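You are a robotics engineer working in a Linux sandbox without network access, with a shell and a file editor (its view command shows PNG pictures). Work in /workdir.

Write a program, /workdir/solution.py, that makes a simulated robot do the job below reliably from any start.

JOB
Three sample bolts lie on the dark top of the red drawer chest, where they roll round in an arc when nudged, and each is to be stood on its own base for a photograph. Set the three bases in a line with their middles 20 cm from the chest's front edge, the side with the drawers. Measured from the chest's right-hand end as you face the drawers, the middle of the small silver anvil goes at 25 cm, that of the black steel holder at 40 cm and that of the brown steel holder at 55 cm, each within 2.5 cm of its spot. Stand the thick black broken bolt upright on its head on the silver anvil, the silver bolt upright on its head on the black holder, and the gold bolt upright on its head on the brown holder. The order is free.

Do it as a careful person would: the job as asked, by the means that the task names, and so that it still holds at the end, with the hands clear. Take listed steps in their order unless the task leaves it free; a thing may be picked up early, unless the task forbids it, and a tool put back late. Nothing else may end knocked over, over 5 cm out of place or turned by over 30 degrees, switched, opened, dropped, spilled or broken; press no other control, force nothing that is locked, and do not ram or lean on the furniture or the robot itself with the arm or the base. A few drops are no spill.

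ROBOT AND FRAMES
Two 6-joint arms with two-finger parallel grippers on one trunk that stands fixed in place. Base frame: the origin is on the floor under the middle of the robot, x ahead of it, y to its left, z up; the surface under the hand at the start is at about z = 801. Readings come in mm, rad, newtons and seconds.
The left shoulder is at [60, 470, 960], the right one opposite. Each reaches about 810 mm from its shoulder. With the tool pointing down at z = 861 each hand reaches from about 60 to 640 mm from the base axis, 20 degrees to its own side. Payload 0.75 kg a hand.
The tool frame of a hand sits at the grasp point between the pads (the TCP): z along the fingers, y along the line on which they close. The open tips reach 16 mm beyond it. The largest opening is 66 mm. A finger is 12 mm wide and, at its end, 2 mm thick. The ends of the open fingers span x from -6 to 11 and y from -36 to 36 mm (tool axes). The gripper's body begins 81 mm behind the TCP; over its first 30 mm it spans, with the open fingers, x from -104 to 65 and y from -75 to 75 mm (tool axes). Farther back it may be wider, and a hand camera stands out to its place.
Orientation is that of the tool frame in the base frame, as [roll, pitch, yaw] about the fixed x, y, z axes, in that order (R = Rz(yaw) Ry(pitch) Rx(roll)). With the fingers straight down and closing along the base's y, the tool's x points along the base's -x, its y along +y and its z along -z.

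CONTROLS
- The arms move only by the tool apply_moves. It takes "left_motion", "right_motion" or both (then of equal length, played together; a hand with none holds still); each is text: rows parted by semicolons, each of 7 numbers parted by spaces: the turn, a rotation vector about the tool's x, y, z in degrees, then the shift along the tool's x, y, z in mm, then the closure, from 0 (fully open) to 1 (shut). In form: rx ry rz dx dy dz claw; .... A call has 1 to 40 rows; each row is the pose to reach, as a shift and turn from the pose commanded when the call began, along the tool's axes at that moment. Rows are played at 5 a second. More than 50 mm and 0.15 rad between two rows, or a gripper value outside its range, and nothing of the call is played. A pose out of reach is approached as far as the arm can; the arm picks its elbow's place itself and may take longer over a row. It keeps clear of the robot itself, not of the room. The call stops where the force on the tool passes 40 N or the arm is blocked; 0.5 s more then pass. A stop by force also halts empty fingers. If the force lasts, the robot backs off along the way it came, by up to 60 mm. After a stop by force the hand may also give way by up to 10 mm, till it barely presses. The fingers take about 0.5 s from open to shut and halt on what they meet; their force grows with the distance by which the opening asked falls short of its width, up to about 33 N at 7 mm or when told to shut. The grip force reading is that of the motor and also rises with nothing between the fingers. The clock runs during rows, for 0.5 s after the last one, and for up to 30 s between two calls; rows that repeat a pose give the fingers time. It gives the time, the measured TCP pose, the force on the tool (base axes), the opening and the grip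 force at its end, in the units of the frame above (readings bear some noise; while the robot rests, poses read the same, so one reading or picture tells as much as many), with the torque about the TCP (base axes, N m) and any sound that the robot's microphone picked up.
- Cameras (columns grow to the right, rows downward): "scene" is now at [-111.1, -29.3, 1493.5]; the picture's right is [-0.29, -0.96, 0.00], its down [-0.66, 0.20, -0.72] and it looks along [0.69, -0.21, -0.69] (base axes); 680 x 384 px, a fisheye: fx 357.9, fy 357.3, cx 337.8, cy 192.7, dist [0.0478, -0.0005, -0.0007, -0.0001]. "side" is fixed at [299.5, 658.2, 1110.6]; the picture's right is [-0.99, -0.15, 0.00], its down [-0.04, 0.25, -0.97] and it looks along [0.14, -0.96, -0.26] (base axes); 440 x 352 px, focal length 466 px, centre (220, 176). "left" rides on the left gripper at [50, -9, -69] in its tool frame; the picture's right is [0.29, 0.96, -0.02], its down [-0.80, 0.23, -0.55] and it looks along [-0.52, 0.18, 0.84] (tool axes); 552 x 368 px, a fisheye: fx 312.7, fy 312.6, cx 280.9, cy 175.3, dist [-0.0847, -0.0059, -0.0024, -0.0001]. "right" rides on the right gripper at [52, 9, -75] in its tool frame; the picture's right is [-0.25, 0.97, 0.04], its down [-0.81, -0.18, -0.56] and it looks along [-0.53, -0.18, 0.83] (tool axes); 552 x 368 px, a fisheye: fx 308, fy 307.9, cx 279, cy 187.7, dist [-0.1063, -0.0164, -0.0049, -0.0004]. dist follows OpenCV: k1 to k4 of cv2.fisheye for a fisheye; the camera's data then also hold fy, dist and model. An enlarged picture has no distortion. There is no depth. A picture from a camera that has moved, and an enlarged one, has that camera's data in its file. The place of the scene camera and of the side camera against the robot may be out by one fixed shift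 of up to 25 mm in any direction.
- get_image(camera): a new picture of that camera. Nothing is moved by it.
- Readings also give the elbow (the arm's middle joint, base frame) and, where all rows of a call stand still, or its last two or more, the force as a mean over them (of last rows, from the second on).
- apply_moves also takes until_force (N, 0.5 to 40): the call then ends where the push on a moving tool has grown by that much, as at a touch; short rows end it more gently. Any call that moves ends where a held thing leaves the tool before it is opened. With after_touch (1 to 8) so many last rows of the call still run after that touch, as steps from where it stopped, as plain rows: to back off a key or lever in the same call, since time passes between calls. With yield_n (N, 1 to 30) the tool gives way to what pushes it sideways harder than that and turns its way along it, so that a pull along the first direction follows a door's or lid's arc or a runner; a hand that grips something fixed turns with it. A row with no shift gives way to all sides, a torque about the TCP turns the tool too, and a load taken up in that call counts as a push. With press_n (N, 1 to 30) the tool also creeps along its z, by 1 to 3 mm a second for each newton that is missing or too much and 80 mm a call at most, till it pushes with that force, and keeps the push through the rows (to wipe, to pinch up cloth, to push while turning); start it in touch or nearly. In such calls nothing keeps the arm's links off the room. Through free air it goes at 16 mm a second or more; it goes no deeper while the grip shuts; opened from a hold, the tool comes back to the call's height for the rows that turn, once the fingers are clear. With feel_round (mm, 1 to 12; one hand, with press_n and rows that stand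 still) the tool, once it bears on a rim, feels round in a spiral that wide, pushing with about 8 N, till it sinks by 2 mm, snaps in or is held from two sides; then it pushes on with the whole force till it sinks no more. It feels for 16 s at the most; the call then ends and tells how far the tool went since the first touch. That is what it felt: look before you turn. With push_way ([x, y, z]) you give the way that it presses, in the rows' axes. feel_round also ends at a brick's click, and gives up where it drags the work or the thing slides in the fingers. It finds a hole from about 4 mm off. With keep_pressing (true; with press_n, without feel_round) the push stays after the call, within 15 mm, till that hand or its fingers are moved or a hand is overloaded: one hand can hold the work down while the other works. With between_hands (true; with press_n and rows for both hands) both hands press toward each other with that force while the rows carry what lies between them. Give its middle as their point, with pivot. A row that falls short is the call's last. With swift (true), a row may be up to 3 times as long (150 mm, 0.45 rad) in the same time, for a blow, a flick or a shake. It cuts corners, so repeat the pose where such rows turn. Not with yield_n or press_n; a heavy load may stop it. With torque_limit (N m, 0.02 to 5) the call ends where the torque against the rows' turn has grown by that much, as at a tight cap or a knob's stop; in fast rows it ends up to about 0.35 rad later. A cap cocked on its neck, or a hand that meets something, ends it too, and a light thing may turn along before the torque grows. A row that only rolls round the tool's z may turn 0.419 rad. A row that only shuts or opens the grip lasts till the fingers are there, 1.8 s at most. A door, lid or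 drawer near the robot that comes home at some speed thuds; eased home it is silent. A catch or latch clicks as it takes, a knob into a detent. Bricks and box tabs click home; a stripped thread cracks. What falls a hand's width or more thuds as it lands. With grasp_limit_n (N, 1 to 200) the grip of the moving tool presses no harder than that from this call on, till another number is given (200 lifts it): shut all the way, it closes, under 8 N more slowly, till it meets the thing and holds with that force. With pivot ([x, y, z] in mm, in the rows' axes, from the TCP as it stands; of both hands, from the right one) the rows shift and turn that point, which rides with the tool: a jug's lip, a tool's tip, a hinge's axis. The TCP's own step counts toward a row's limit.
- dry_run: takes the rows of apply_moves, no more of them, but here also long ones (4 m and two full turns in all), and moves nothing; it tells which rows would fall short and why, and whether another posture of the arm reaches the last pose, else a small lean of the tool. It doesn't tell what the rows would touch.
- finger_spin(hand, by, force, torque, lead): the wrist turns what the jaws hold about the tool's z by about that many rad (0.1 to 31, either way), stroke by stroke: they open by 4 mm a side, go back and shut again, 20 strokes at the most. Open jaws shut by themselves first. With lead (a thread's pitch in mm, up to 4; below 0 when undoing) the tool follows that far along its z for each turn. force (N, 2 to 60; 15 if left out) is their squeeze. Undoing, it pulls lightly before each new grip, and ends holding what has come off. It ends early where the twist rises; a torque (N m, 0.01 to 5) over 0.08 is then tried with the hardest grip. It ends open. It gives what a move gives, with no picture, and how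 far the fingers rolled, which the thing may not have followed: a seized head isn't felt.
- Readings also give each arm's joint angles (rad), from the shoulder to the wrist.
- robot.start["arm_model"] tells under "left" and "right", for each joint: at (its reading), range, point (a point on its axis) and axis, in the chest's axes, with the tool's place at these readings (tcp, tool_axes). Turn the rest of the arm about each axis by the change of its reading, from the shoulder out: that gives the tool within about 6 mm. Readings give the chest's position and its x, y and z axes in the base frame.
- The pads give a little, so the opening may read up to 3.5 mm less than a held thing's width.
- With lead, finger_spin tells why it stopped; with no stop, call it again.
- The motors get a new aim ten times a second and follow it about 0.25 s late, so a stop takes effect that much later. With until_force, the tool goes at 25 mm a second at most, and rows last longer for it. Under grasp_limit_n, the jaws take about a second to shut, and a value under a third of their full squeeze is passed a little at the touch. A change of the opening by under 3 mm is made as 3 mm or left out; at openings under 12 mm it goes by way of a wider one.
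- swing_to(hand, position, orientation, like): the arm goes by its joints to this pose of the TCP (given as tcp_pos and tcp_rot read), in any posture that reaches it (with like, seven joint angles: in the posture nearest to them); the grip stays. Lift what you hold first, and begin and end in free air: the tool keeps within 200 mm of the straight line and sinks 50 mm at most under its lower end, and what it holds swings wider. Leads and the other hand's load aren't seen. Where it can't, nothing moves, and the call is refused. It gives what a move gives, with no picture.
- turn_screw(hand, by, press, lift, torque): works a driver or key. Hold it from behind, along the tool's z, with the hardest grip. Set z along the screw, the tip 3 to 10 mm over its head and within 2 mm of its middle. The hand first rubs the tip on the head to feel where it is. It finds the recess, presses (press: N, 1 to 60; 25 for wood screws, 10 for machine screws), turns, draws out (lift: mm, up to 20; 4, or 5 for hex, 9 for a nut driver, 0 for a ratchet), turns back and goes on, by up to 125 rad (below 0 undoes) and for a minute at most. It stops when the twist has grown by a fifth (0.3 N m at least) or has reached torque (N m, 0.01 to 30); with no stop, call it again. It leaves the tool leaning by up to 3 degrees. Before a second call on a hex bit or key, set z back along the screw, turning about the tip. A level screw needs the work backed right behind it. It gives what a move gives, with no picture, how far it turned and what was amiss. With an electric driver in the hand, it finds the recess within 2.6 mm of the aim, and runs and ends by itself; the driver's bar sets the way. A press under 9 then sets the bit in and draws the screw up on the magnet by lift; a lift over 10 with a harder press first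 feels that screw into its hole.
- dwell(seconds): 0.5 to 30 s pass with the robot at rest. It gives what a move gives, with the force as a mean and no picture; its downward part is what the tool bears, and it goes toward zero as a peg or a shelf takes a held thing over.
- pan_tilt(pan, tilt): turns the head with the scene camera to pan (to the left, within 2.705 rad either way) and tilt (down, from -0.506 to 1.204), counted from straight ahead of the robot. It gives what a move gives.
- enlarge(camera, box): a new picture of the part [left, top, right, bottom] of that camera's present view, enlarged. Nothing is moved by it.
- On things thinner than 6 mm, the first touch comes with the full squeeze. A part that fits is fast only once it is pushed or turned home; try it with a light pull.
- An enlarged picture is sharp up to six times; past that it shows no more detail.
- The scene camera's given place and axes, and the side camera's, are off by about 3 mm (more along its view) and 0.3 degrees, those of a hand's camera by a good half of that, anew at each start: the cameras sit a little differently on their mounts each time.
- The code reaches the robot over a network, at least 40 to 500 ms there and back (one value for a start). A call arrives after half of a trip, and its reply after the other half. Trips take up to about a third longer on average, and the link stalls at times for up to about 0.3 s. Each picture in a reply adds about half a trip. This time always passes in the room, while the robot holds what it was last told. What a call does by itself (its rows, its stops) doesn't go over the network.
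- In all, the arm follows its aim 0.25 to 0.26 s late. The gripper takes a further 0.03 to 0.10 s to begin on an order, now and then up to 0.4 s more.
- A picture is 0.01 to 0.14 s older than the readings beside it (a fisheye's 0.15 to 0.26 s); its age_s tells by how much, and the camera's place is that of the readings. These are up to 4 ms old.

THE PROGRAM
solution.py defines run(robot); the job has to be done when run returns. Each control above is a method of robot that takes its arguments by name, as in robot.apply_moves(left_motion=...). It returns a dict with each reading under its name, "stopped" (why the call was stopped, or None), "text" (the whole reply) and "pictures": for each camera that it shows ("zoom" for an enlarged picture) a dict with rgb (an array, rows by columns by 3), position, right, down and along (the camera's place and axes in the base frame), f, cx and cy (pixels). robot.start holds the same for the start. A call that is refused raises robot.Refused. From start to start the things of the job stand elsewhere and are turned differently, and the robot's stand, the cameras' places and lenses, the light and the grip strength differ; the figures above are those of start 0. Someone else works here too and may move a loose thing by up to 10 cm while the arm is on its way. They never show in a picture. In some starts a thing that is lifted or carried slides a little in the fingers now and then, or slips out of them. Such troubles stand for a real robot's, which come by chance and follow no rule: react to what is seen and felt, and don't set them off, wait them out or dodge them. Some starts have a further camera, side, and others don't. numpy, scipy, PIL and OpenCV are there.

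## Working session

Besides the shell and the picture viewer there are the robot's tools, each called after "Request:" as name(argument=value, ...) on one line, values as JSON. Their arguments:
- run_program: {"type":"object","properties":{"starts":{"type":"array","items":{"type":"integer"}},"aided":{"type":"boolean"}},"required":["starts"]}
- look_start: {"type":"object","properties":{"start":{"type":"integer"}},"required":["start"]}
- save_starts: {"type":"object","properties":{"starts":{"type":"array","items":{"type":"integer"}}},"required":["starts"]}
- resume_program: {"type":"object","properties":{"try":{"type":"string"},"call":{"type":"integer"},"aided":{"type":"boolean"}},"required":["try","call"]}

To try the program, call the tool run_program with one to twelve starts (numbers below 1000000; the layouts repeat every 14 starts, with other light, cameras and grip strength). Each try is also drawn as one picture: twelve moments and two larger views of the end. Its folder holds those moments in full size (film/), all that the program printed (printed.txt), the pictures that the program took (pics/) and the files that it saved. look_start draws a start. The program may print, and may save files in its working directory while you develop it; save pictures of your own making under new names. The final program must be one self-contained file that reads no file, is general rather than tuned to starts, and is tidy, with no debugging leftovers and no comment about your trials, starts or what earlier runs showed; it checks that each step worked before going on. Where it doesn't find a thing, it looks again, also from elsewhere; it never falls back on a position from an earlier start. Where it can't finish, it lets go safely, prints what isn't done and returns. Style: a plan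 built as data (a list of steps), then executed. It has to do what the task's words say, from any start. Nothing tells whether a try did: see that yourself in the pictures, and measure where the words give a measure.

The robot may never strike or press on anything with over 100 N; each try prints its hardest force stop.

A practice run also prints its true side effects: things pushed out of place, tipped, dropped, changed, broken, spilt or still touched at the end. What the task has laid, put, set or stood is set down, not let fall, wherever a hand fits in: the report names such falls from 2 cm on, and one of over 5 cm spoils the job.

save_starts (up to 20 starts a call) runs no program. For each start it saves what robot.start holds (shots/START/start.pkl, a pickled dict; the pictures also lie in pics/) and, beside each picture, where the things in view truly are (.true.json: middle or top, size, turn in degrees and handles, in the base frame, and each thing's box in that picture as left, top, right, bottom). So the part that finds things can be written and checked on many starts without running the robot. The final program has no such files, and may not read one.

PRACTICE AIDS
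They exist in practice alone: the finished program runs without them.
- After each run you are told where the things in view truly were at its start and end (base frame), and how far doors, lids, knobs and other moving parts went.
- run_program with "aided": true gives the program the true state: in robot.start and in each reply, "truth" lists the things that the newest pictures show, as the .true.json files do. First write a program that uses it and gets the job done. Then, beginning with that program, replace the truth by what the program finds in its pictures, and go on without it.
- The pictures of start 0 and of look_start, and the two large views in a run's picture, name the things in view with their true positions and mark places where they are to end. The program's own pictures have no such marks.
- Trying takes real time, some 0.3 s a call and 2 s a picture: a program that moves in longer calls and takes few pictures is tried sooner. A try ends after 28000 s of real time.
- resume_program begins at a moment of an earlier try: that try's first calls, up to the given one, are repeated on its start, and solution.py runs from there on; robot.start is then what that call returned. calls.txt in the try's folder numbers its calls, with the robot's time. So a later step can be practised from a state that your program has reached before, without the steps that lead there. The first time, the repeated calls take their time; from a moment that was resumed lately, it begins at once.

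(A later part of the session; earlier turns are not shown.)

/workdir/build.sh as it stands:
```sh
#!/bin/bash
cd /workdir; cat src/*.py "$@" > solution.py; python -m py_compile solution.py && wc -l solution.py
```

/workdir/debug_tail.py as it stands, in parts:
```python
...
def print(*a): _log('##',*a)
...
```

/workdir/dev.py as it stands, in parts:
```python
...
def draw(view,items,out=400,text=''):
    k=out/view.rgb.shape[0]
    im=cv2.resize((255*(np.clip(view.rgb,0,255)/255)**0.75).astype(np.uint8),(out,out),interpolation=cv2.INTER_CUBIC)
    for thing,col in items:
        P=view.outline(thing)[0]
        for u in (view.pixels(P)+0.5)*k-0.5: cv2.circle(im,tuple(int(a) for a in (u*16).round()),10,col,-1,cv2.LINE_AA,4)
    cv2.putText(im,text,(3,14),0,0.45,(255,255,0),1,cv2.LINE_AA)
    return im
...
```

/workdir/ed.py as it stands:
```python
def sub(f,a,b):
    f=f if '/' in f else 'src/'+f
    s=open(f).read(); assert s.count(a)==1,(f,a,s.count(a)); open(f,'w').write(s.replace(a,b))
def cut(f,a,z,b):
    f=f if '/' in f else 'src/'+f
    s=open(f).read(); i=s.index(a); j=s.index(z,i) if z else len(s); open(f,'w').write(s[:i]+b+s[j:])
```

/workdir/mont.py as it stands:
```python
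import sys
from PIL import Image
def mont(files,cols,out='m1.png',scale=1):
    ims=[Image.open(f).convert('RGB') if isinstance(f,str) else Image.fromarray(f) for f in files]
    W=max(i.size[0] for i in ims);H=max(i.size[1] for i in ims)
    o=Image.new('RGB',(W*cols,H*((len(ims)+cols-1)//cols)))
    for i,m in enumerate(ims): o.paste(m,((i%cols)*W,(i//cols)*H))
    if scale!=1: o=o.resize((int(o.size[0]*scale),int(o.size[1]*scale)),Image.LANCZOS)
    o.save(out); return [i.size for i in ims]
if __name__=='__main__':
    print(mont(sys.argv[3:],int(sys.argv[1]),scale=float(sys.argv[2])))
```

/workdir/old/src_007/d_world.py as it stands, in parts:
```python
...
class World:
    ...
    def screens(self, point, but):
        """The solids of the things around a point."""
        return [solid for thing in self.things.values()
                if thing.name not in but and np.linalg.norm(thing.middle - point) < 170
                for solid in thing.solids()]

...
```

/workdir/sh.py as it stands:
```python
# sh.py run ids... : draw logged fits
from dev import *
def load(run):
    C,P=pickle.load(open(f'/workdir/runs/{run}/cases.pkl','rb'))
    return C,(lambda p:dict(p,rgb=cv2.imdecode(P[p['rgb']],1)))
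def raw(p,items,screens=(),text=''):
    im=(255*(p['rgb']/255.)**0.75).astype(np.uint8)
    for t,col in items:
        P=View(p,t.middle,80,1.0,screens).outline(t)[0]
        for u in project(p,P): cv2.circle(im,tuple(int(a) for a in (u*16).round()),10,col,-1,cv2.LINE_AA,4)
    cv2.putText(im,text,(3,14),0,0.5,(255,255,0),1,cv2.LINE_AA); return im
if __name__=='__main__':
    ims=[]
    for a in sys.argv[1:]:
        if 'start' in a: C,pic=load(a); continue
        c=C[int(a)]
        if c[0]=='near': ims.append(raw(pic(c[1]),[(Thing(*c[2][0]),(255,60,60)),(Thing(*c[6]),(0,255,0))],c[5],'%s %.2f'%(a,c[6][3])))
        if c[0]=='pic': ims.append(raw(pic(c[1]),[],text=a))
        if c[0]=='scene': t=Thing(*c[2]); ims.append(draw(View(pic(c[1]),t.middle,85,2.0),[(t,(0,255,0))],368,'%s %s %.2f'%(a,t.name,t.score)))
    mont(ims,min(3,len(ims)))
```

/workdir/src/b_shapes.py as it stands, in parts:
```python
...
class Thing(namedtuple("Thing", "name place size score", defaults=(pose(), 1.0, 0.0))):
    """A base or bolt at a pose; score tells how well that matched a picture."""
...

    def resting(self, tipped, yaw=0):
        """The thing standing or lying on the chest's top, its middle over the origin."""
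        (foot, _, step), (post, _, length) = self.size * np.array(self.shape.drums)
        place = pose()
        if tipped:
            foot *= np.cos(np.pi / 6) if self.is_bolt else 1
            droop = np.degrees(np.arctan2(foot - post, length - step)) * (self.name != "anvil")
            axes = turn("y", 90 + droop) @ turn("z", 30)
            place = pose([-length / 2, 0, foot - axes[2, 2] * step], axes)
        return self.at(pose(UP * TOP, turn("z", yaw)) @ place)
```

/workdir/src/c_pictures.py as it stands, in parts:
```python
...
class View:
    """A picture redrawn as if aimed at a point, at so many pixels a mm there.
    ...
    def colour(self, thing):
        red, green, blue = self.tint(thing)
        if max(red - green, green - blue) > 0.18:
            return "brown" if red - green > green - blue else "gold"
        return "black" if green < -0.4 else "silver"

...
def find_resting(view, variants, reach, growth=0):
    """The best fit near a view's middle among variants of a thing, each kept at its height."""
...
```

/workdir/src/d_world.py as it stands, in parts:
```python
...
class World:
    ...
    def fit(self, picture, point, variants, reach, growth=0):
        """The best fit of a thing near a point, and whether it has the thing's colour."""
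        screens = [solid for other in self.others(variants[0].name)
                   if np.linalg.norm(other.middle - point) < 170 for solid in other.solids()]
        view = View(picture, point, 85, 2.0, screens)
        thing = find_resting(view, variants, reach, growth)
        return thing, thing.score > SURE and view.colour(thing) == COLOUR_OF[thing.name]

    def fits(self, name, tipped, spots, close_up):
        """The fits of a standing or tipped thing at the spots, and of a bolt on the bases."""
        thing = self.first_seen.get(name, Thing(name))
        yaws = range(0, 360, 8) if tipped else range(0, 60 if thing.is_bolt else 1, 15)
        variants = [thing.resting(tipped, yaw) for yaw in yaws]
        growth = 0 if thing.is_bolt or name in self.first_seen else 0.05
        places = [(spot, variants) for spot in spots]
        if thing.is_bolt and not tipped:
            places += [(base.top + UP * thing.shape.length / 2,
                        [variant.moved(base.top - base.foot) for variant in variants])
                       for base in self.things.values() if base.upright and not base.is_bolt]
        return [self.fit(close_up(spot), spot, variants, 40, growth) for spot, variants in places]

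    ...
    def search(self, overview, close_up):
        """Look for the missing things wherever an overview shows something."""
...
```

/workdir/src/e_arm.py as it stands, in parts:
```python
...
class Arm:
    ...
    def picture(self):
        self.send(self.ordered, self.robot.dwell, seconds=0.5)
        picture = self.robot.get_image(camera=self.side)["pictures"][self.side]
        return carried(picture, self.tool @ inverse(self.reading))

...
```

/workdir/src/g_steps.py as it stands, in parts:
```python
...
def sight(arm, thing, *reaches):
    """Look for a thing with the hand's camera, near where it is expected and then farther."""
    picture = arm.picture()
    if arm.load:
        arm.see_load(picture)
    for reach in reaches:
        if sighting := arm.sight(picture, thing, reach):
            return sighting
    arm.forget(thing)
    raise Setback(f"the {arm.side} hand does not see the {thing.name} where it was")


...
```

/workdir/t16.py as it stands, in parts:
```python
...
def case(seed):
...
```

```bash
cd /workdir && W=170 ./lg 020_start38 425 500 'scene#|survey|##' | head -40; echo ======; W=170 ./lg 020_start40 480 630 'scene#|survey|##|fit#|grip|load at' | head -70
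```

```text
429.9 ## test
437.7 scene#507 anvil quick 0.13 False [103 107 0]
437.7 scene#508 anvil quick 0.15 False [164 98 0]
437.7 scene#509 anvil quick 0.54 False [198 404 0]
437.7 scene#510 anvil quick 0.18 False [205 250 0]
437.7 scene#511 anvil quick 0.00 False [-293 542 0]
437.7 scene#512 anvil quick 0.57 False [199 399 0]
437.7 scene#513 anvil quick 0.25 False [236 395 0]
437.7 scene#514 anvil quick 0.15 False [306 244 0]
437.7 scene#515 anvil lying 0.40 True [200 400 20]
437.7 scene#516 anvil lying 0.36 False [209 552 20]
437.7 survey black 0.68 [201 402 0] broke 0.61 [98 100 19] brown 0.71 [199 548 0] gold 0.62 [198 548 40] silve 0.66 [201 402 48] missing {'anvil'}
444.6 scene#518 anvil quick 0.15 False [102 107 0]
444.6 scene#519 anvil quick 0.14 False [102 107 0]
444.6 scene#520 anvil quick 0.57 False [197 405 0]
444.6 scene#521 anvil quick 0.20 False [204 250 0]
444.6 scene#522 anvil quick 0.00 False [-293 542 0]
444.6 scene#523 anvil quick 0.59 False [197 398 0]
444.6 scene#524 anvil quick 0.16 False [305 254 0]
444.6 scene#525 anvil lying 0.33 False [199 404 20]
450.6 scene#526 anvil quick 0.15 False [104 107 0]
450.6 scene#527 anvil quick 0.15 False [165 98 0]
450.6 scene#528 anvil quick 0.43 False [200 405 0]
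450.6 scene#529 anvil quick 0.18 False [213 265 0]
450.6 scene#530 anvil quick 0.07 False [219 952 0]
450.6 scene#531 anvil quick 0.00 False [-293 542 0]
450.6 scene#532 anvil quick 0.50 False [200 398 0]
450.6 scene#533 anvil quick 0.33 False [237 393 0]
450.6 scene#534 anvil quick 0.17 False [308 254 0]
450.6 scene#535 anvil lying 0.34 False [202 404 20]
457.6 scene#536 anvil quick 0.14 False [88 104 0]
457.6 scene#537 anvil quick 0.15 False [163 99 0]
457.6 scene#538 anvil quick 0.64 False [198 406 0]
457.6 scene#539 anvil quick 0.19 False [204 250 0]
457.6 scene#540 anvil quick 0.00 False [-293 542 0]
457.6 scene#541 anvil quick 0.51 False [197 400 0]
457.6 scene#542 anvil quick 0.24 False [237 396 0]
457.6 scene#543 anvil quick 0.16 False [305 244 0]
457.6 scene#544 anvil lying 0.33 False [132 106 20]
469.0 scene#554 anvil quick 0.10 False [-14 205 0]
======
482.6 grip 66.0 66.0 0.2 moved [0.1 -0.6 -0.2]
484.2 grip 0.0 0.0 25.3 moved [-0.4 -1. -1.8]
484.2 ## test
485.4 grip 0.0 0.0 25.5 moved [0. 0. 0.]
490.8 scene#532 anvil quick 0.17 False [102 107 0]
490.8 scene#533 anvil quick 0.17 False [102 107 0]
490.8 scene#534 anvil quick 0.15 False [138 226 0]
490.8 scene#535 anvil quick 0.57 False [198 401 0]
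490.8 scene#536 anvil quick 0.00 False [-275 496 0]
490.8 scene#537 anvil quick 0.16 False [258 262 0]
490.8 scene#538 anvil quick 0.17 False [233 397 0]
490.8 scene#539 anvil lying 0.51 True [133 224 19]
490.8 scene#540 anvil lying 0.33 False [193 401 19]
490.8 survey anvil 0.51 [133 224 19] black 0.67 [202 401 0] broke 0.62 [98 100 19] brown 0.71 [204 548 0] gold 0.65 [204 548 38] silve 0.66 [201 401 46] missing set()
490.8 ## move the anvil to a handier place
502.3 grip 46.1 45.8 0.0 moved [-1. -0.4 -0.9]
506.0 fit#547 sight anvil reach 48 score 0.59 d [-0.9 1.3 -3.] rot [0. -0.7 -0.5]
509.4 fit#552 sight anvil reach 20 score 0.65 d [1.2 0.2 0.2] rot [0. 0.5 -0.5]
512.4 fit#557 sight anvil reach 12 score 0.65 d [0.8 -0.3 -0.5] rot [-0. -1.3 0.9]
515.1 fit#562 sight anvil reach 10 score 0.69 d [0.6 -0.3 -0.2] rot [-0. -0.4 0.6]
516.7 grip 0.0 17.2 32.6 moved [0.2 -0.3 -0.]
520.5 fit#569 held anvil reach 13 score 0.65 d [-0.7 1.1 -0.1] rot [0.4 1. 0.1]
520.5 load at 35.9 [-0.1 1. 0.8] slant 9.2 side 0.5 w 17.2
522.9 fit#573 held anvil reach 13 score 0.64 d [0.1 -0. 0.5] rot [-0. 0.2 -0.1]
522.9 load at 35.8 [-0.1 0.9 0.4] slant 8.9 side 0.3 w 17.2
538.7 grip 21.9 21.8 0.0 moved [-1.8 -2. -0.6]
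539.9 grip 28.9 28.1 0.1 moved [0.3 -3.1 0.1]
541.2 grip 46.1 44.2 0.0 moved [1. -4.4 0.7]
546.4 scene#599 anvil quick 0.25 False [60 229 19]
546.4 scene#600 anvil quick 0.16 False [82 226 0]
546.4 scene#601 anvil quick 0.16 False [102 107 0]
546.4 scene#602 anvil quick 0.15 False [102 105 0]
546.4 scene#603 anvil quick 0.58 False [198 401 0]
546.4 scene#604 anvil quick 0.00 False [-275 496 0]
546.4 scene#605 anvil quick 0.15 False [258 262 0]
546.4 scene#606 anvil quick 0.16 False [233 397 0]
546.4 scene#607 anvil lying 0.33 False [63 226 19]
546.4 scene#608 anvil lying 0.34 False [192 401 19]
546.4 survey black 0.66 [202 401 0] broke 0.63 [98 100 19] brown 0.71 [204 548 0] gold 0.65 [204 548 38] silve 0.67 [201 401 46] missing {'anvil'}
546.4 ## the anvil is not where the plan expects it
546.4 scene#615 anvil quick 0.16 False [82 226 0]
546.4 scene#616 anvil quick 0.17 False [102 107 0]
546.4 scene#617 anvil quick 0.16 False [102 107 0]
546.4 scene#618 anvil quick 0.57 False [198 401 0]
546.4 scene#619 anvil quick 0.00 False [-275 496 0]
546.4 scene#620 anvil quick 0.15 False [255 252 0]
546.4 scene#621 anvil quick 0.17 False [233 397 0]
546.4 scene#622 anvil lying 0.34 False [193 406 19]
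546.4 survey black 0.67 [202 401 0] broke 0.62 [98 100 19] brown 0.71 [204 548 0] gold 0.65 [204 548 38] silve 0.66 [201 401 46] missing {'anvil'}
557.2 scene#624 anvil quick 0.17 False [69 230 0]
557.2 scene#625 anvil quick 0.13 False [88 101 0]
557.2 scene#626 anvil quick 0.15 False [102 106 0]
557.2 scene#627 anvil quick 0.57 False [198 403 0]
557.2 scene#628 anvil quick 0.00 False [-275 496 0]
557.2 scene#629 anvil quick 0.16 False [255 252 0]
557.2 scene#630 anvil lying 0.38 True [191 399 19]
562.9 scene#631 anvil quick 0.15 False [83 225 0]
562.9 scene#632 anvil quick 0.15 False [103 107 0]
562.9 scene#633 anvil quick 0.18 False [166 96 0]
562.9 scene#634 anvil quick 0.42 False [199 400 0]
562.9 scene#635 anvil quick 0.00 False [-275 496 0]
562.9 scene#636 anvil quick 0.08 False [221 951 0]
562.9 scene#637 anvil quick 0.15 False [257 252 0]
562.9 scene#638 anvil quick 0.18 False [234 394 0]
562.9 scene#639 anvil lying 0.36 False [275 396 19]
569.2 scene#640 anvil quick 0.16 False [68 239 0]
569.2 scene#641 anvil quick 0.13 False [104 107 0]
569.2 scene#642 anvil quick 0.19 False [166 98 0]
569.2 scene#643 anvil quick 0.51 False [199 402 0]
569.2 scene#644 anvil quick 0.00 False [-275 496 0]
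```

View /workdir/runs/020_start40/film.png

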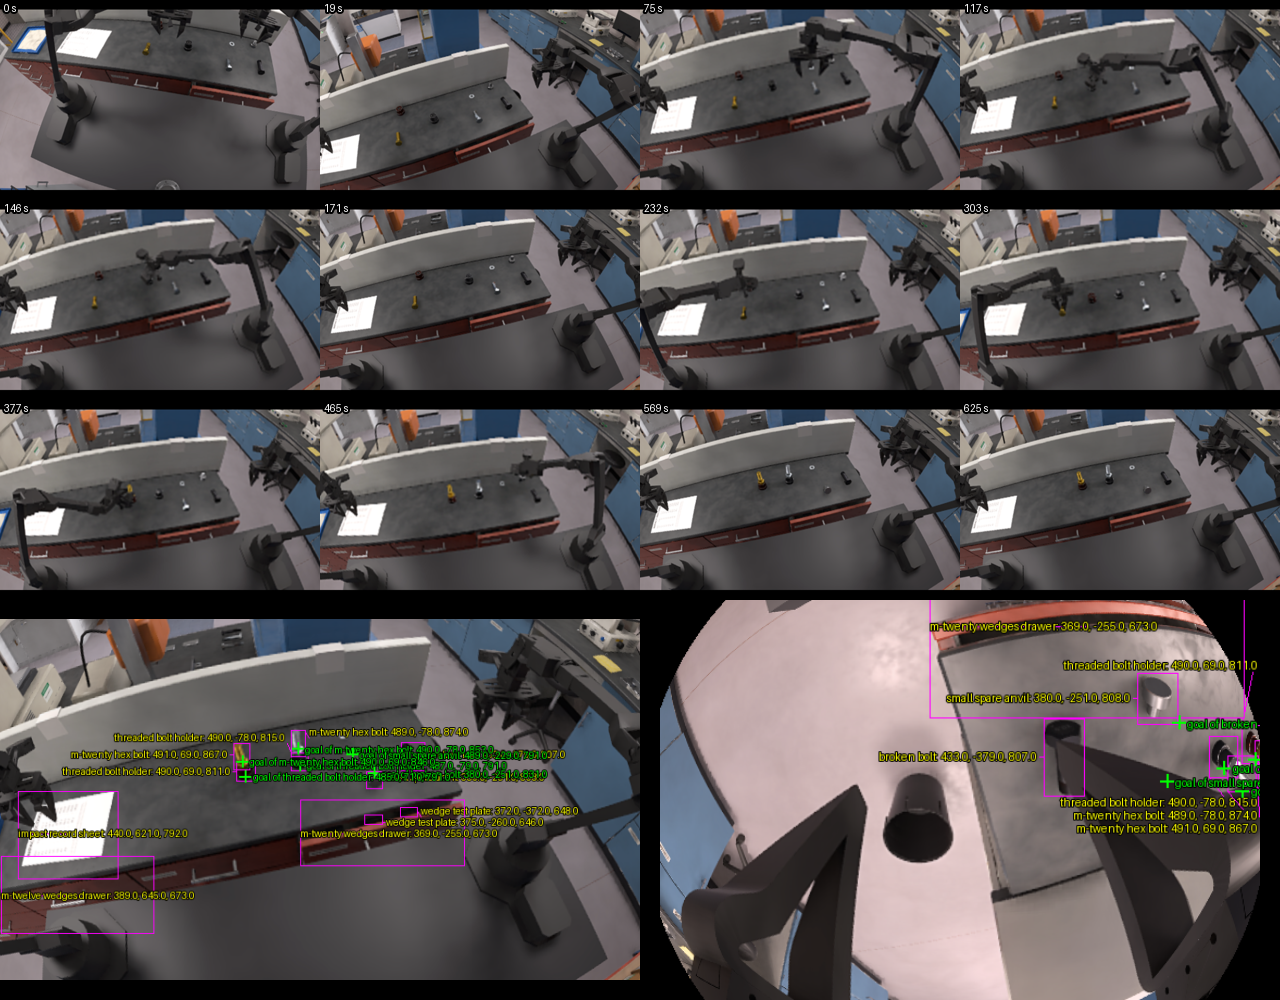

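```bash
cd /workdir && W=170 ./lg 020_start40 570 630 'scene#|survey|##|fit#|hand ' | head -50; echo =====;  W=170 ./lg 020_start38 460 630 'scene#|survey|##|fit#|hand ' | head -50; grep -i anvil runs/020_start38/printed.txt | head
```

```text
578.1 fit#653 sight gold bolt reach 48 score 0.45 d [2.9 -0.7 -4.3] rot [0.8 6.1 1.2]
578.1 hand left offs [0.2 -0.5 -0.6 -0.9 1.4 3.6] shift [-27.4 -1.4 -11.9] twist [0.6 -6.1 -0.]
579.7 scene#657 anvil quick 0.04 False [38 148 0]
579.7 scene#658 anvil quick 0.06 False [43 240 0]
579.7 scene#659 anvil quick 0.05 False [71 86 0]
579.7 scene#660 anvil quick 0.16 False [82 244 0]
579.7 scene#661 anvil quick 0.08 False [102 134 0]
579.7 scene#662 anvil quick 0.08 False [125 696 0]
579.7 scene#663 anvil quick 0.09 False [149 954 0]
579.7 scene#664 anvil quick 0.09 False [194 442 0]
579.7 scene#665 anvil quick 0.07 False [144 243 0]
579.7 scene#666 anvil quick 0.00 False [-275 496 0]
579.7 scene#667 anvil quick 0.08 False [243 827 0]
579.7 scene#668 anvil quick 0.08 False [297 919 0]
579.7 scene#669 anvil quick 0.13 False [337 546 0]
579.7 scene#670 anvil quick 0.15 False [390 204 0]
589.0 fit#675 sight gold bolt reach 48 score 0.00 d [0. 0. 0.] rot [0. 0. 0.]
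590.2 scene#678 anvil quick 0.01 False [35 137 0]
590.2 scene#679 anvil quick 0.07 False [20 436 0]
590.2 scene#680 anvil quick 0.18 False [-8 440 0]
590.2 scene#681 anvil quick 0.14 False [2 881 0]
590.2 scene#682 anvil quick 0.16 False [-6 933 0]
590.2 scene#683 anvil quick 0.06 False [73 302 0]
590.2 scene#684 anvil quick 0.10 False [130 899 0]
590.2 scene#685 anvil quick 0.08 False [139 652 0]
590.2 scene#686 anvil quick 0.09 False [99 926 0]
590.2 scene#687 anvil quick 0.04 False [194 417 0]
590.2 scene#688 anvil quick 0.11 False [221 629 0]
590.2 scene#689 anvil quick 0.09 False [224 927 0]
590.2 scene#690 anvil quick 0.16 False [251 517 0]
590.2 scene#691 anvil quick 0.11 False [350 426 0]
590.2 scene#692 anvil quick 0.09 False [348 428 0]
604.1 fit#700 sight silver bolt reach 48 score 0.55 d [-8.5 -2.2 -4.8] rot [-1.4 4.4 -9.]
604.1 hand right offs [-0.8 0.1 -0.3 2.9 0.6 3.1] shift [-14.6 -14.7 2.] twist [-1.1 -2.2 0.1]
605.7 scene#704 anvil quick 0.11 False [15 564 0]
605.7 scene#705 anvil quick 0.20 False [-15 612 0]
605.7 scene#706 anvil quick 0.17 False [-6 642 0]
605.7 scene#707 anvil quick 0.10 False [29 685 0]
605.7 scene#708 anvil quick 0.13 False [81 236 0]
605.7 scene#709 anvil quick 0.06 False [99 774 0]
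605.7 scene#710 anvil quick 0.12 False [108 124 0]
605.7 scene#711 anvil quick 0.09 False [186 549 0]
605.7 scene#712 anvil quick 0.29 False [201 404 0]
605.7 scene#713 anvil quick 0.13 False [191 21 0]
605.7 scene#714 anvil quick 0.08 False [222 192 0]
605.7 scene#715 anvil quick 0.10 False [256 448 0]
605.7 scene#716 anvil quick 0.13 False [259 254 0]
605.7 scene#717 anvil quick 0.05 False [228 682 0]
605.7 scene#718 anvil quick 0.06 False [257 761 0]
605.7 scene#719 anvil quick 0.06 False [257 762 0]
=====
467.4 fit#550 sight gold bolt reach 48 score 0.43 d [5.5 1.7 -4.] rot [-1.6 4.8 -11.2]
467.4 hand left offs [0.9 -0.5 -0.8 -1.3 -1. -0.2] shift [-24.4 8.3 -19.3] twist [-1.1 -5.7 -0.]
469.0 scene#554 anvil quick 0.10 False [-14 205 0]
469.0 scene#555 anvil quick 0.10 False [103 133 0]
469.0 scene#556 anvil quick 0.09 False [171 703 0]
469.0 scene#557 anvil quick 0.11 False [128 99 0]
469.0 scene#558 anvil quick 0.08 False [164 698 0]
469.0 scene#559 anvil quick 0.09 False [146 103 0]
469.0 scene#560 anvil quick 0.06 False [139 240 0]
469.0 scene#561 anvil quick 0.10 False [200 428 0]
469.0 scene#562 anvil quick 0.00 False [-293 542 0]
469.0 scene#563 anvil quick 0.10 False [319 863 0]
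469.0 scene#564 anvil quick 0.11 False [241 548 0]
478.5 fit#570 sight gold bolt reach 48 score 0.00 d [0. 0. 0.] rot [0. 0. 0.]
479.7 scene#573 anvil quick 0.09 False [50 251 0]
479.7 scene#574 anvil quick 0.10 False [-15 378 0]
479.7 scene#575 anvil quick 0.15 False [-20 944 0]
479.7 scene#576 anvil quick 0.08 False [130 654 0]
479.7 scene#577 anvil quick 0.09 False [142 955 0]
479.7 scene#578 anvil quick 0.10 False [226 606 0]
479.7 scene#579 anvil quick 0.06 False [317 965 0]
490.6 fit#587 sight silver bolt reach 48 score 0.60 d [-6.1 -1.9 -6.8] rot [-0.1 0.3 -0.7]
490.6 hand right offs [-0.2 0.7 -1.3 1.8 0.2 -4.] shift [5. 7.2 6.6] twist [-0.3 0.8 -0.]
492.2 scene#591 anvil quick 0.03 False [46 757 0]
492.2 scene#592 anvil quick 0.12 False [107 110 0]
492.2 scene#593 anvil quick 0.22 False [198 401 0]
492.2 scene#594 anvil quick 0.07 False [194 173 0]
492.2 scene#595 anvil quick 0.22 False [194 553 0]
492.2 scene#596 anvil quick 0.13 False [207 253 0]
492.2 scene#597 anvil quick 0.13 False [273 6 0]
492.2 scene#598 anvil quick 0.09 False [219 599 0]
492.2 scene#599 anvil quick 0.21 False [283 423 0]
492.2 scene#600 anvil quick 0.13 False [307 255 0]
492.2 scene#601 anvil quick 0.08 False [347 80 0]
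492.2 scene#602 anvil lying 0.38 False [197 400 20]
492.2 scene#603 anvil lying 0.52 True [296 445 20]
499.6 ## Not done: the anvil does not stand on its spot; the broken bolt does not stand on the anvil
calls 454 t 500 real 906 right hand does not see black holder where it was|TEST stand on top|gold bolt cannot be put there as it is held|TEST tip|test|Not done: anvil does not stand on its spot; broken bo
```

View /workdir/runs/020_start38/film.png

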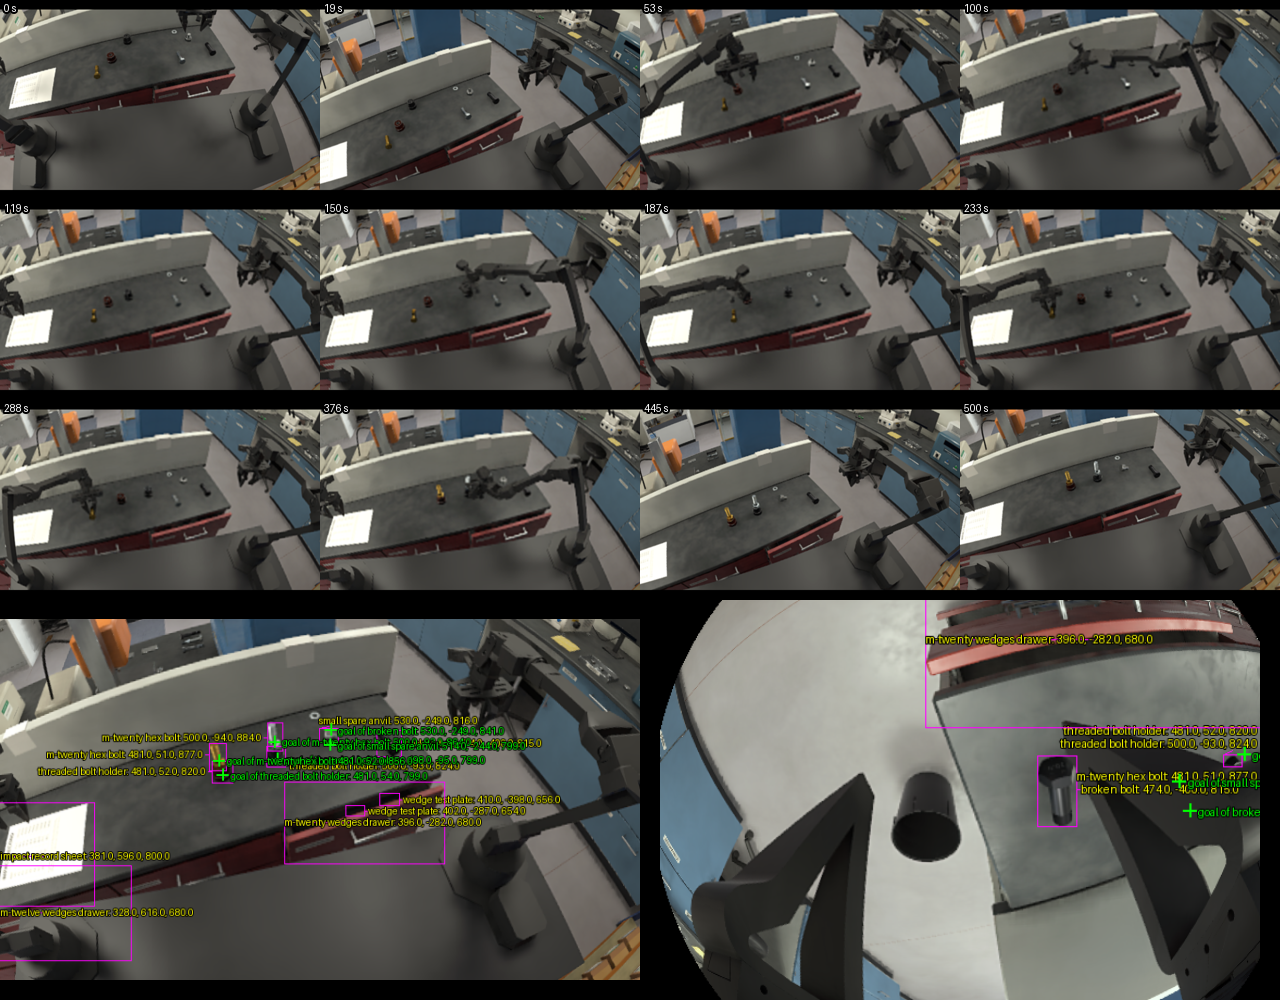

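```bash
cd /workdir && cat dev.py | head -40; python sh.py 020_start38 510 596 603 020_start40 539 607 708
```

```text
import glob,pickle,sys,time
exec(compile(''.join(open(f).read() for f in sorted(glob.glob('/workdir/src/*.py'))),'src','exec'))
from mont import mont
from explib import named
np.set_printoptions(precision=2,suppress=True,linewidth=200)
NM={'anvil':'anvil','black':'black holder','brown':'brown holder','broken':'broken bolt','silver':'silver bolt','gold':'gold bolt'}
def draw(view,items,out=400,text=''):
    k=out/view.rgb.shape[0]
    im=cv2.resize((255*(np.clip(view.rgb,0,255)/255)**0.75).astype(np.uint8),(out,out),interpolation=cv2.INTER_CUBIC)
    for thing,col in items:
        P=view.outline(thing)[0]
        for u in (view.pixels(P)+0.5)*k-0.5: cv2.circle(im,tuple(int(a) for a in (u*16).round()),10,col,-1,cv2.LINE_AA,4)
    cv2.putText(im,text,(3,14),0,0.45,(255,255,0),1,cv2.LINE_AA)
    return im
class FakeCam:
    def __init__(s,n):
        s.L=pickle.load(open(f'/workdir/runs/00{3 if n in(0,1,3) else 4}_start{n}/log.pkl','rb')); s.start=s.L[0][2]; s.T=named(s.L[4][2]['truth'])
    def pan_tilt(s,**k): pass
    def dwell(s,**k): pass
    def get_image(s,camera): return s.L[4][2]
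    def enlarge(s,camera,box):
        if box[2]-box[0]>300: return s.L[5][2]
        c=np.reshape(box,(2,2)).mean(0)
        return min((e for e in s.L[8:15] if e[0]=='enlarge'),key=lambda e:np.abs(np.reshape(e[1]['box'],(2,2)).mean(0)-c).max())[2]
```

View /workdir/m1.png

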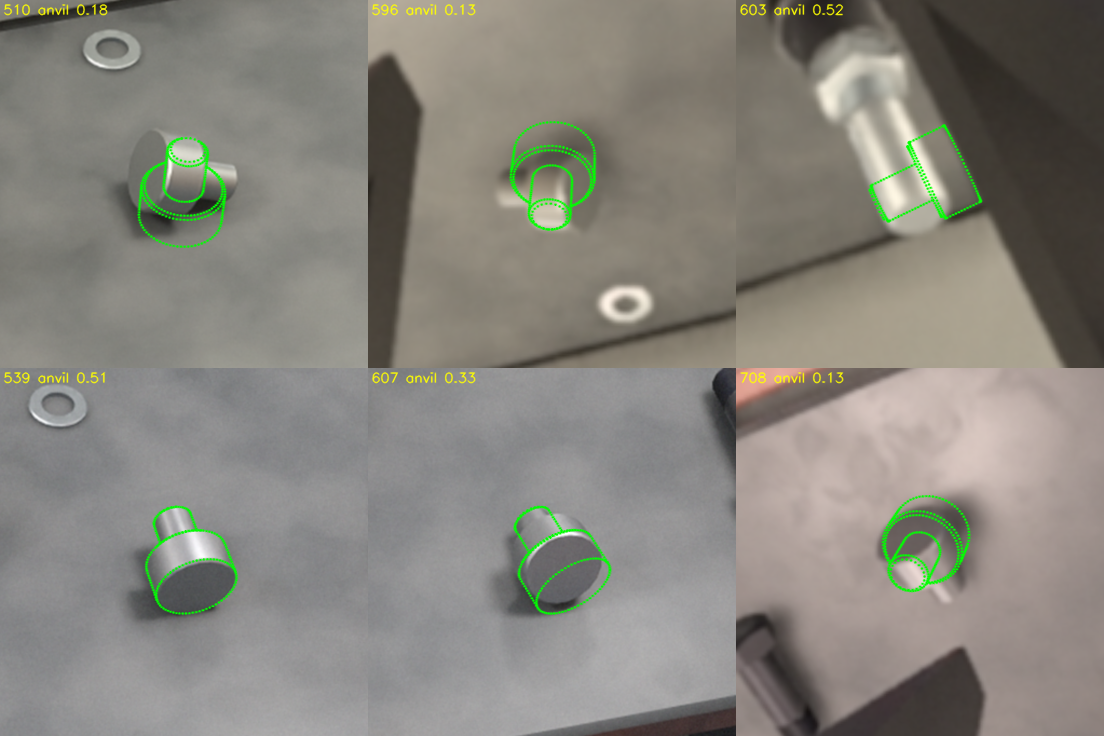

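```bash
cd /workdir && cp -r src old/src_020 && cat > e2.py <<'EOF'
from ed import *
sub('b_shapes.py','''    def resting(self, tipped, yaw=0):
        """The thing standing or lying on the chest's top, its middle over the origin."""
''','''    def resting(self, tipped, yaw=0, level=False):
        """The thing on the chest's top, its middle over the origin.

        If tipped, it lies on both its ends, or level on the side of its foot.
        """
''')
sub('b_shapes.py','''            droop = np.degrees(np.arctan2(foot - post, length - step)) * (self.name != "anvil")
''','''            droop = 0 if level else np.degrees(np.arctan2(foot - post, length - step))
''')
sub('d_world.py','''        variants = [thing.resting(tipped, yaw) for yaw in yaws]
''','''        variants = [thing.resting(tipped, yaw, level) for yaw in yaws
                    for level in {False, tipped and not thing.is_bolt}]
''')
sub('d_world.py','''        view = View(picture, point, 85, 2.0, screens)
''','''        view = View(picture, point, 85, 2.0, screens + picture.get("fingers", []))
''')
sub('g_steps.py','''    picture = arm.picture()
    world.search(picture, lambda point: picture)
''','''    picture = dict(arm.picture(), fingers=arm.screens())
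    world.search(picture, lambda point: picture)
''')
EOF
python e2.py
cat > t29.py <<'EOF'
from sh import *
ims=[]
for run,ids in (('020_start38',(510,596,521,529,539)),('020_start40',(539,607,708,624,631,640))):
    C,pic=load(run)
    first=[Thing(*t) for c in C if c[0]=='survey' for t in c[4] if t[0]=='anvil'][0]
    for i in ids:
        c=C[i]; t=Thing(*c[2]); p=pic(c[1])
        v=View(p,t.middle,85,2.0); t0=time.time()
        f=find_resting(v,[first.resting(True,y,l) for y in range(0,360,8) for l in (False,True)],40)
        print(run,i,'%.2f'%f.score,v.colour(f),f.axis,'%.1fs'%(time.time()-t0))
        ims.append(draw(v,[(f,(0,255,0))],300,'%d %.2f'%(i,f.score)))
mont(ims,4)
EOF
python t29.py; cat t16.py
```

```text
020_start38 510 0.58 silver [ 0.05 -0.92 -0.39] 0.3s
020_start38 596 0.31 silver [-0.   -0.92 -0.39] 0.3s
020_start38 521 0.56 silver [ 0.05 -0.92 -0.39] 0.3s
020_start38 529 0.59 silver [ 0.05 -0.92 -0.39] 0.3s
020_start38 539 0.56 silver [ 0.05 -0.92 -0.39] 0.3s
020_start40 539 0.51 silver [ 1.   -0.01  0.  ] 0.3s
020_start40 607 0.62 silver [ 0.92  0.02 -0.39] 0.3s
020_start40 708 0.29 black [ 0.91  0.13 -0.39] 0.3s
020_start40 624 0.64 silver [ 0.92  0.02 -0.39] 0.3s
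020_start40 631 0.59 silver [ 0.92  0.02 -0.39] 0.3s
020_start40 640 0.60 silver [ 0.92  0.02 -0.39] 0.3s
# random mishaps: is there still a whole plan, and does it run kinematically?
from sim import *
import builtins
W=pickle.load(open('worlds.pkl','rb'))
def case(seed):
    g=np.random.default_rng(seed); s=list(W)[seed%15]; w,arms,stats=setup(*W[s]); k=g.integers(6)
    for n in ORDER[:k]:
        w.things[n]=w.things[n].at(pose(w.spot(n) if n in SPOT_OF else w.things[BASE_OF[n]].top))
    n=ORDER[k]; t=w.things[n]; goal=w.spot(BASE_OF.get(n,n)); kind=g.choice(['moved','slip','topple'] if t.is_bolt else ['moved','slip','tip'])
    while True:
        a=g.uniform(0,6.28); u=np.array([np.cos(a),np.sin(a),0])
        if kind=='moved': new=t.moved(u*g.uniform(40,100))
        else:
            p=goal+u*g.uniform(35,90) if kind=='topple' else t.middle+(goal-t.middle)*g.uniform()+u*g.uniform(0,40)
            new=t.resting(t.is_bolt or kind=='tip',g.uniform(0,360)).moved(p*[1,1,0])
        c=apply(inverse(w.chest),new.skin())
        if c[:,:2].min()>10 and is_free(w,w.things,new,20 if kind=='moved' else 0.5): break
    w.things[n]=new
    return s,n,kind,w,arms,stats
if __name__=='__main__':
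  for seed in eval(sys.argv[1]):
    s,n,kind,w,arms,stats=case(seed); t=w.things[n]; gap=w.distance(t.skin(),w.others(n)).min(); t0=time.time(); plan=Planner(w,arms).plan(); dt=time.time()-t0; msg=''
    try:
        for st in plan: execute(w,st)
    except Setback as e: msg='SETBACK %s: %s'%(st.words,e)
    und=[x[:5] for x in SHAPES if not is_done(w,w.things,x)]
    builtins.print(seed,s,n[:5],kind,apply(inverse(w.chest),t.middle)[:2].astype(int),'hd %.0f gap %.0f'%(heading(t.axis),gap),'%.0fs'%dt,' '.join(st.words[0]+':'+st.goal.name[:5]+str(tuple(st.grasp)).replace(' ','') for st in plan if st.words[0] in 'mt'),'UNDONE %s'%und if und else 'ok',msg,flush=True)
```

View /workdir/m1.png

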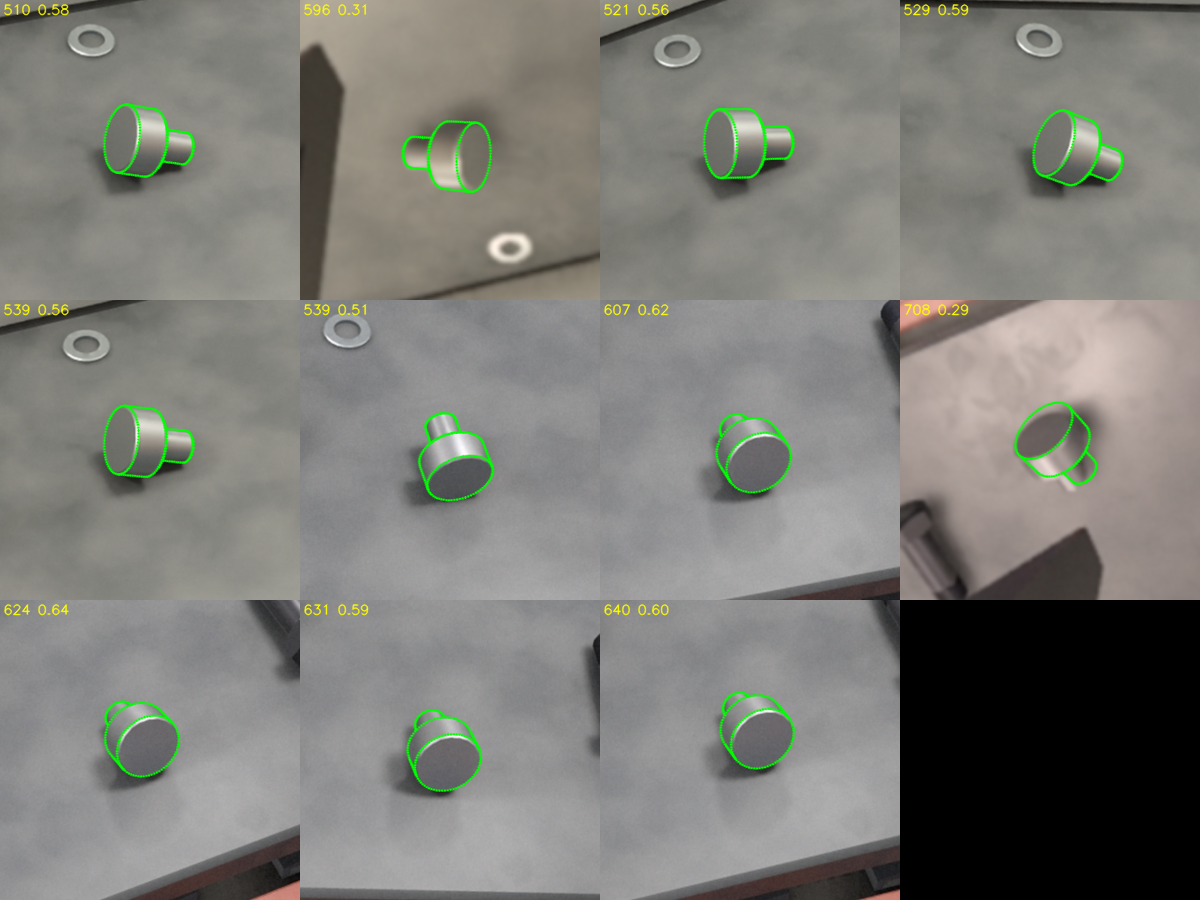

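```bash
cd /workdir && nproc && cat > t30.py <<'EOF'
from t16 import *
import builtins
seeds=[]
for seed in range(400):
    s,n,kind,w,arms,stats=case(seed)
    if kind=='tip' and n=='anvil': seeds.append(seed)
builtins.print(seeds[:16])
EOF
S=$(python t30.py); echo $S; timeout 550 python t16.py "$S"
```

```text
2
[4, 5, 10, 17, 50, 82, 96, 100, 104, 134, 153, 170, 181, 217, 220, 249]
4 4 anvil tip [200 245] hd -141 gap 101 2s  UNDONE ['anvil', 'broke'] 
5 5 anvil tip [244 139] hd 19 gap 41 0s  UNDONE ['anvil', 'broke'] 
10 10 anvil tip [210 244] hd -175 gap 114 2s  UNDONE ['anvil', 'broke'] 
17 2 anvil tip [223 167] hd 77 gap 41 2s  UNDONE ['anvil', 'broke'] 
50 5 anvil tip [259 122] hd 85 gap 56 2s  UNDONE ['anvil', 'broke'] 
82 7 anvil tip [249  57] hd 147 gap 53 2s  UNDONE ['anvil', 'broke'] 
96 6 anvil tip [213 155] hd -169 gap 35 2s  UNDONE ['anvil', 'broke'] 
100 10 anvil tip [225 203] hd -9 gap 85 0s  UNDONE ['anvil', 'broke'] 
104 17 anvil tip [237 108] hd 135 gap 38 2s  UNDONE ['anvil', 'broke'] 
134 17 anvil tip [191 165] hd 109 gap 29 3s  UNDONE ['anvil', 'broke'] 
153 3 anvil tip [212  83] hd 138 gap 11 4s t:broke(0,0,0) UNDONE ['anvil', 'broke'] 
170 5 anvil tip [248 209] hd 67 gap 88 1s  UNDONE ['anvil', 'broke'] 
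181 1 anvil tip [200 162] hd -41 gap 39 1s  UNDONE ['anvil', 'broke'] 
217 7 anvil tip [204 167] hd 123 gap 35 2s  UNDONE ['anvil', 'broke'] 
220 10 anvil tip [224 272] hd 119 gap 82 1s  UNDONE ['anvil', 'broke'] 
249 9 anvil tip [200 246] hd -49 gap 103 1s  UNDONE ['anvil', 'broke'] 
```

```bash
cd /workdir && awk 'length>100{print FILENAME":"FNR": "length": "$0}' src/*.py; ./build.sh; python -m pyflakes solution.py 2>&1 | head; python -m pycodestyle --version 2>&1 | head -1
```

```text
src/c_pictures.py:224: 102:         fit = best_fit(view, fit, [(0, rolled) for rolled in fit.rolls()], np.vstack([ways, rolling]))
src/c_pictures.py:241: 102:     level = [guess for guess in guesses if abs(guess[1].middle[2] - thing.middle[2]) < 13 + reach / 5]
src/e_arm.py:9: 102: LIKELY_ERRORS = np.array([1, 1, 1.5, 3, 3, 3, 12, 12, 12])  # of the joints (degrees), of the shoulder
src/e_arm.py:106: 102:         """Stops between two postures: the fingertips on a straight line, the wrist never straight."""
src/e_arm.py:113: 101:             slopes = [1000 * (self.as_read(q + nudge / 1000)[:3, 3] - now) for nudge in np.eye(3, 6)]
src/e_arm.py:270: 105:             variants = [held.at(turned_about(apply(tool, PADS), spin(tool[:3, 1] * swivel)) @ held.place)
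src/f_plan.py:32: 101:             for lean in leans for flipped in range(2 - upright) for rank, slant in enumerate(slants)]
src/f_plan.py:42: 102:     height = thing.size * thing.shape.drums[0][2] + 16 + thing.is_bolt + min(grasp.slant, 0) ** 2 / 65
src/f_plan.py:100: 102:         return np.linalg.norm(thing.foot - world.spot(name)) < (19 if is_laden(things, thing) else 13)
src/f_plan.py:205: 101:             option = cheapest(self.steps_to(things, places, f"take the {mover.name} out of the way"))
src/f_plan.py:217: 104:             if (name in things and not is_done(self.world, things, name) and cheapest(options)[0] > HARD
src/g_steps.py:282: 108:     undone = [f"the {name} does not stand on " + (f"the {BASE_OF[name]}" if name in BASE_OF else "its spot")
1528 solution.py
python3.13: No module named pyflakes
python3.13: No module named pycodestyle
```

```bash
cd /workdir && grep -n "resting(\|\.radius\|drums" src/*.py t16.py t26.py scen*.py | grep -v "find_resting\|see_resting"; cat ed.py
```

```text
src/b_shapes.py:21:        rows, self.solids, self.drums = [], [], []
src/b_shapes.py:49:            self.drums.append((rings[:, 0].max(), rings[0, 1], rings[-1, 1]))
src/b_shapes.py:51:        self.radius, self.length = self.drums[0][0], self.drums[-1][2]
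src/b_shapes.py:120:    thickness = property(lambda self: 2 * self.size * self.shape.drums[1][0])
src/b_shapes.py:144:            for radius, low, high in self.shape.drums for height in np.linspace(low, high, 4)]))
src/b_shapes.py:150:            for radius, low, high in self.shape.drums], axis=0)
src/b_shapes.py:152:    def resting(self, tipped, yaw=0, level=False):
src/b_shapes.py:157:        (foot, _, step), (post, _, length) = self.size * np.array(self.shape.drums)
src/d_world.py:119:        variants = [thing.resting(tipped, yaw, level) for yaw in yaws
src/f_plan.py:42:    height = thing.size * thing.shape.drums[0][2] + 16 + thing.is_bolt + min(grasp.slant, 0) ** 2 / 65
src/f_plan.py:129:    places = [thing.resting(tipped, yaw + heading(world.chest[:3, 0])).moved(spot)
t16.py:15:            new=t.resting(t.is_bolt or kind=='tip',g.uniform(0,360)).moved(p*[1,1,0])
def sub(f,a,b):
    f=f if '/' in f else 'src/'+f
    s=open(f).read(); assert s.count(a)==1,(f,a,s.count(a)); open(f,'w').write(s.replace(a,b))
def cut(f,a,z,b):
    f=f if '/' in f else 'src/'+f
    s=open(f).read(); i=s.index(a); j=s.index(z,i) if z else len(s); open(f,'w').write(s[:i]+b+s[j:])
```

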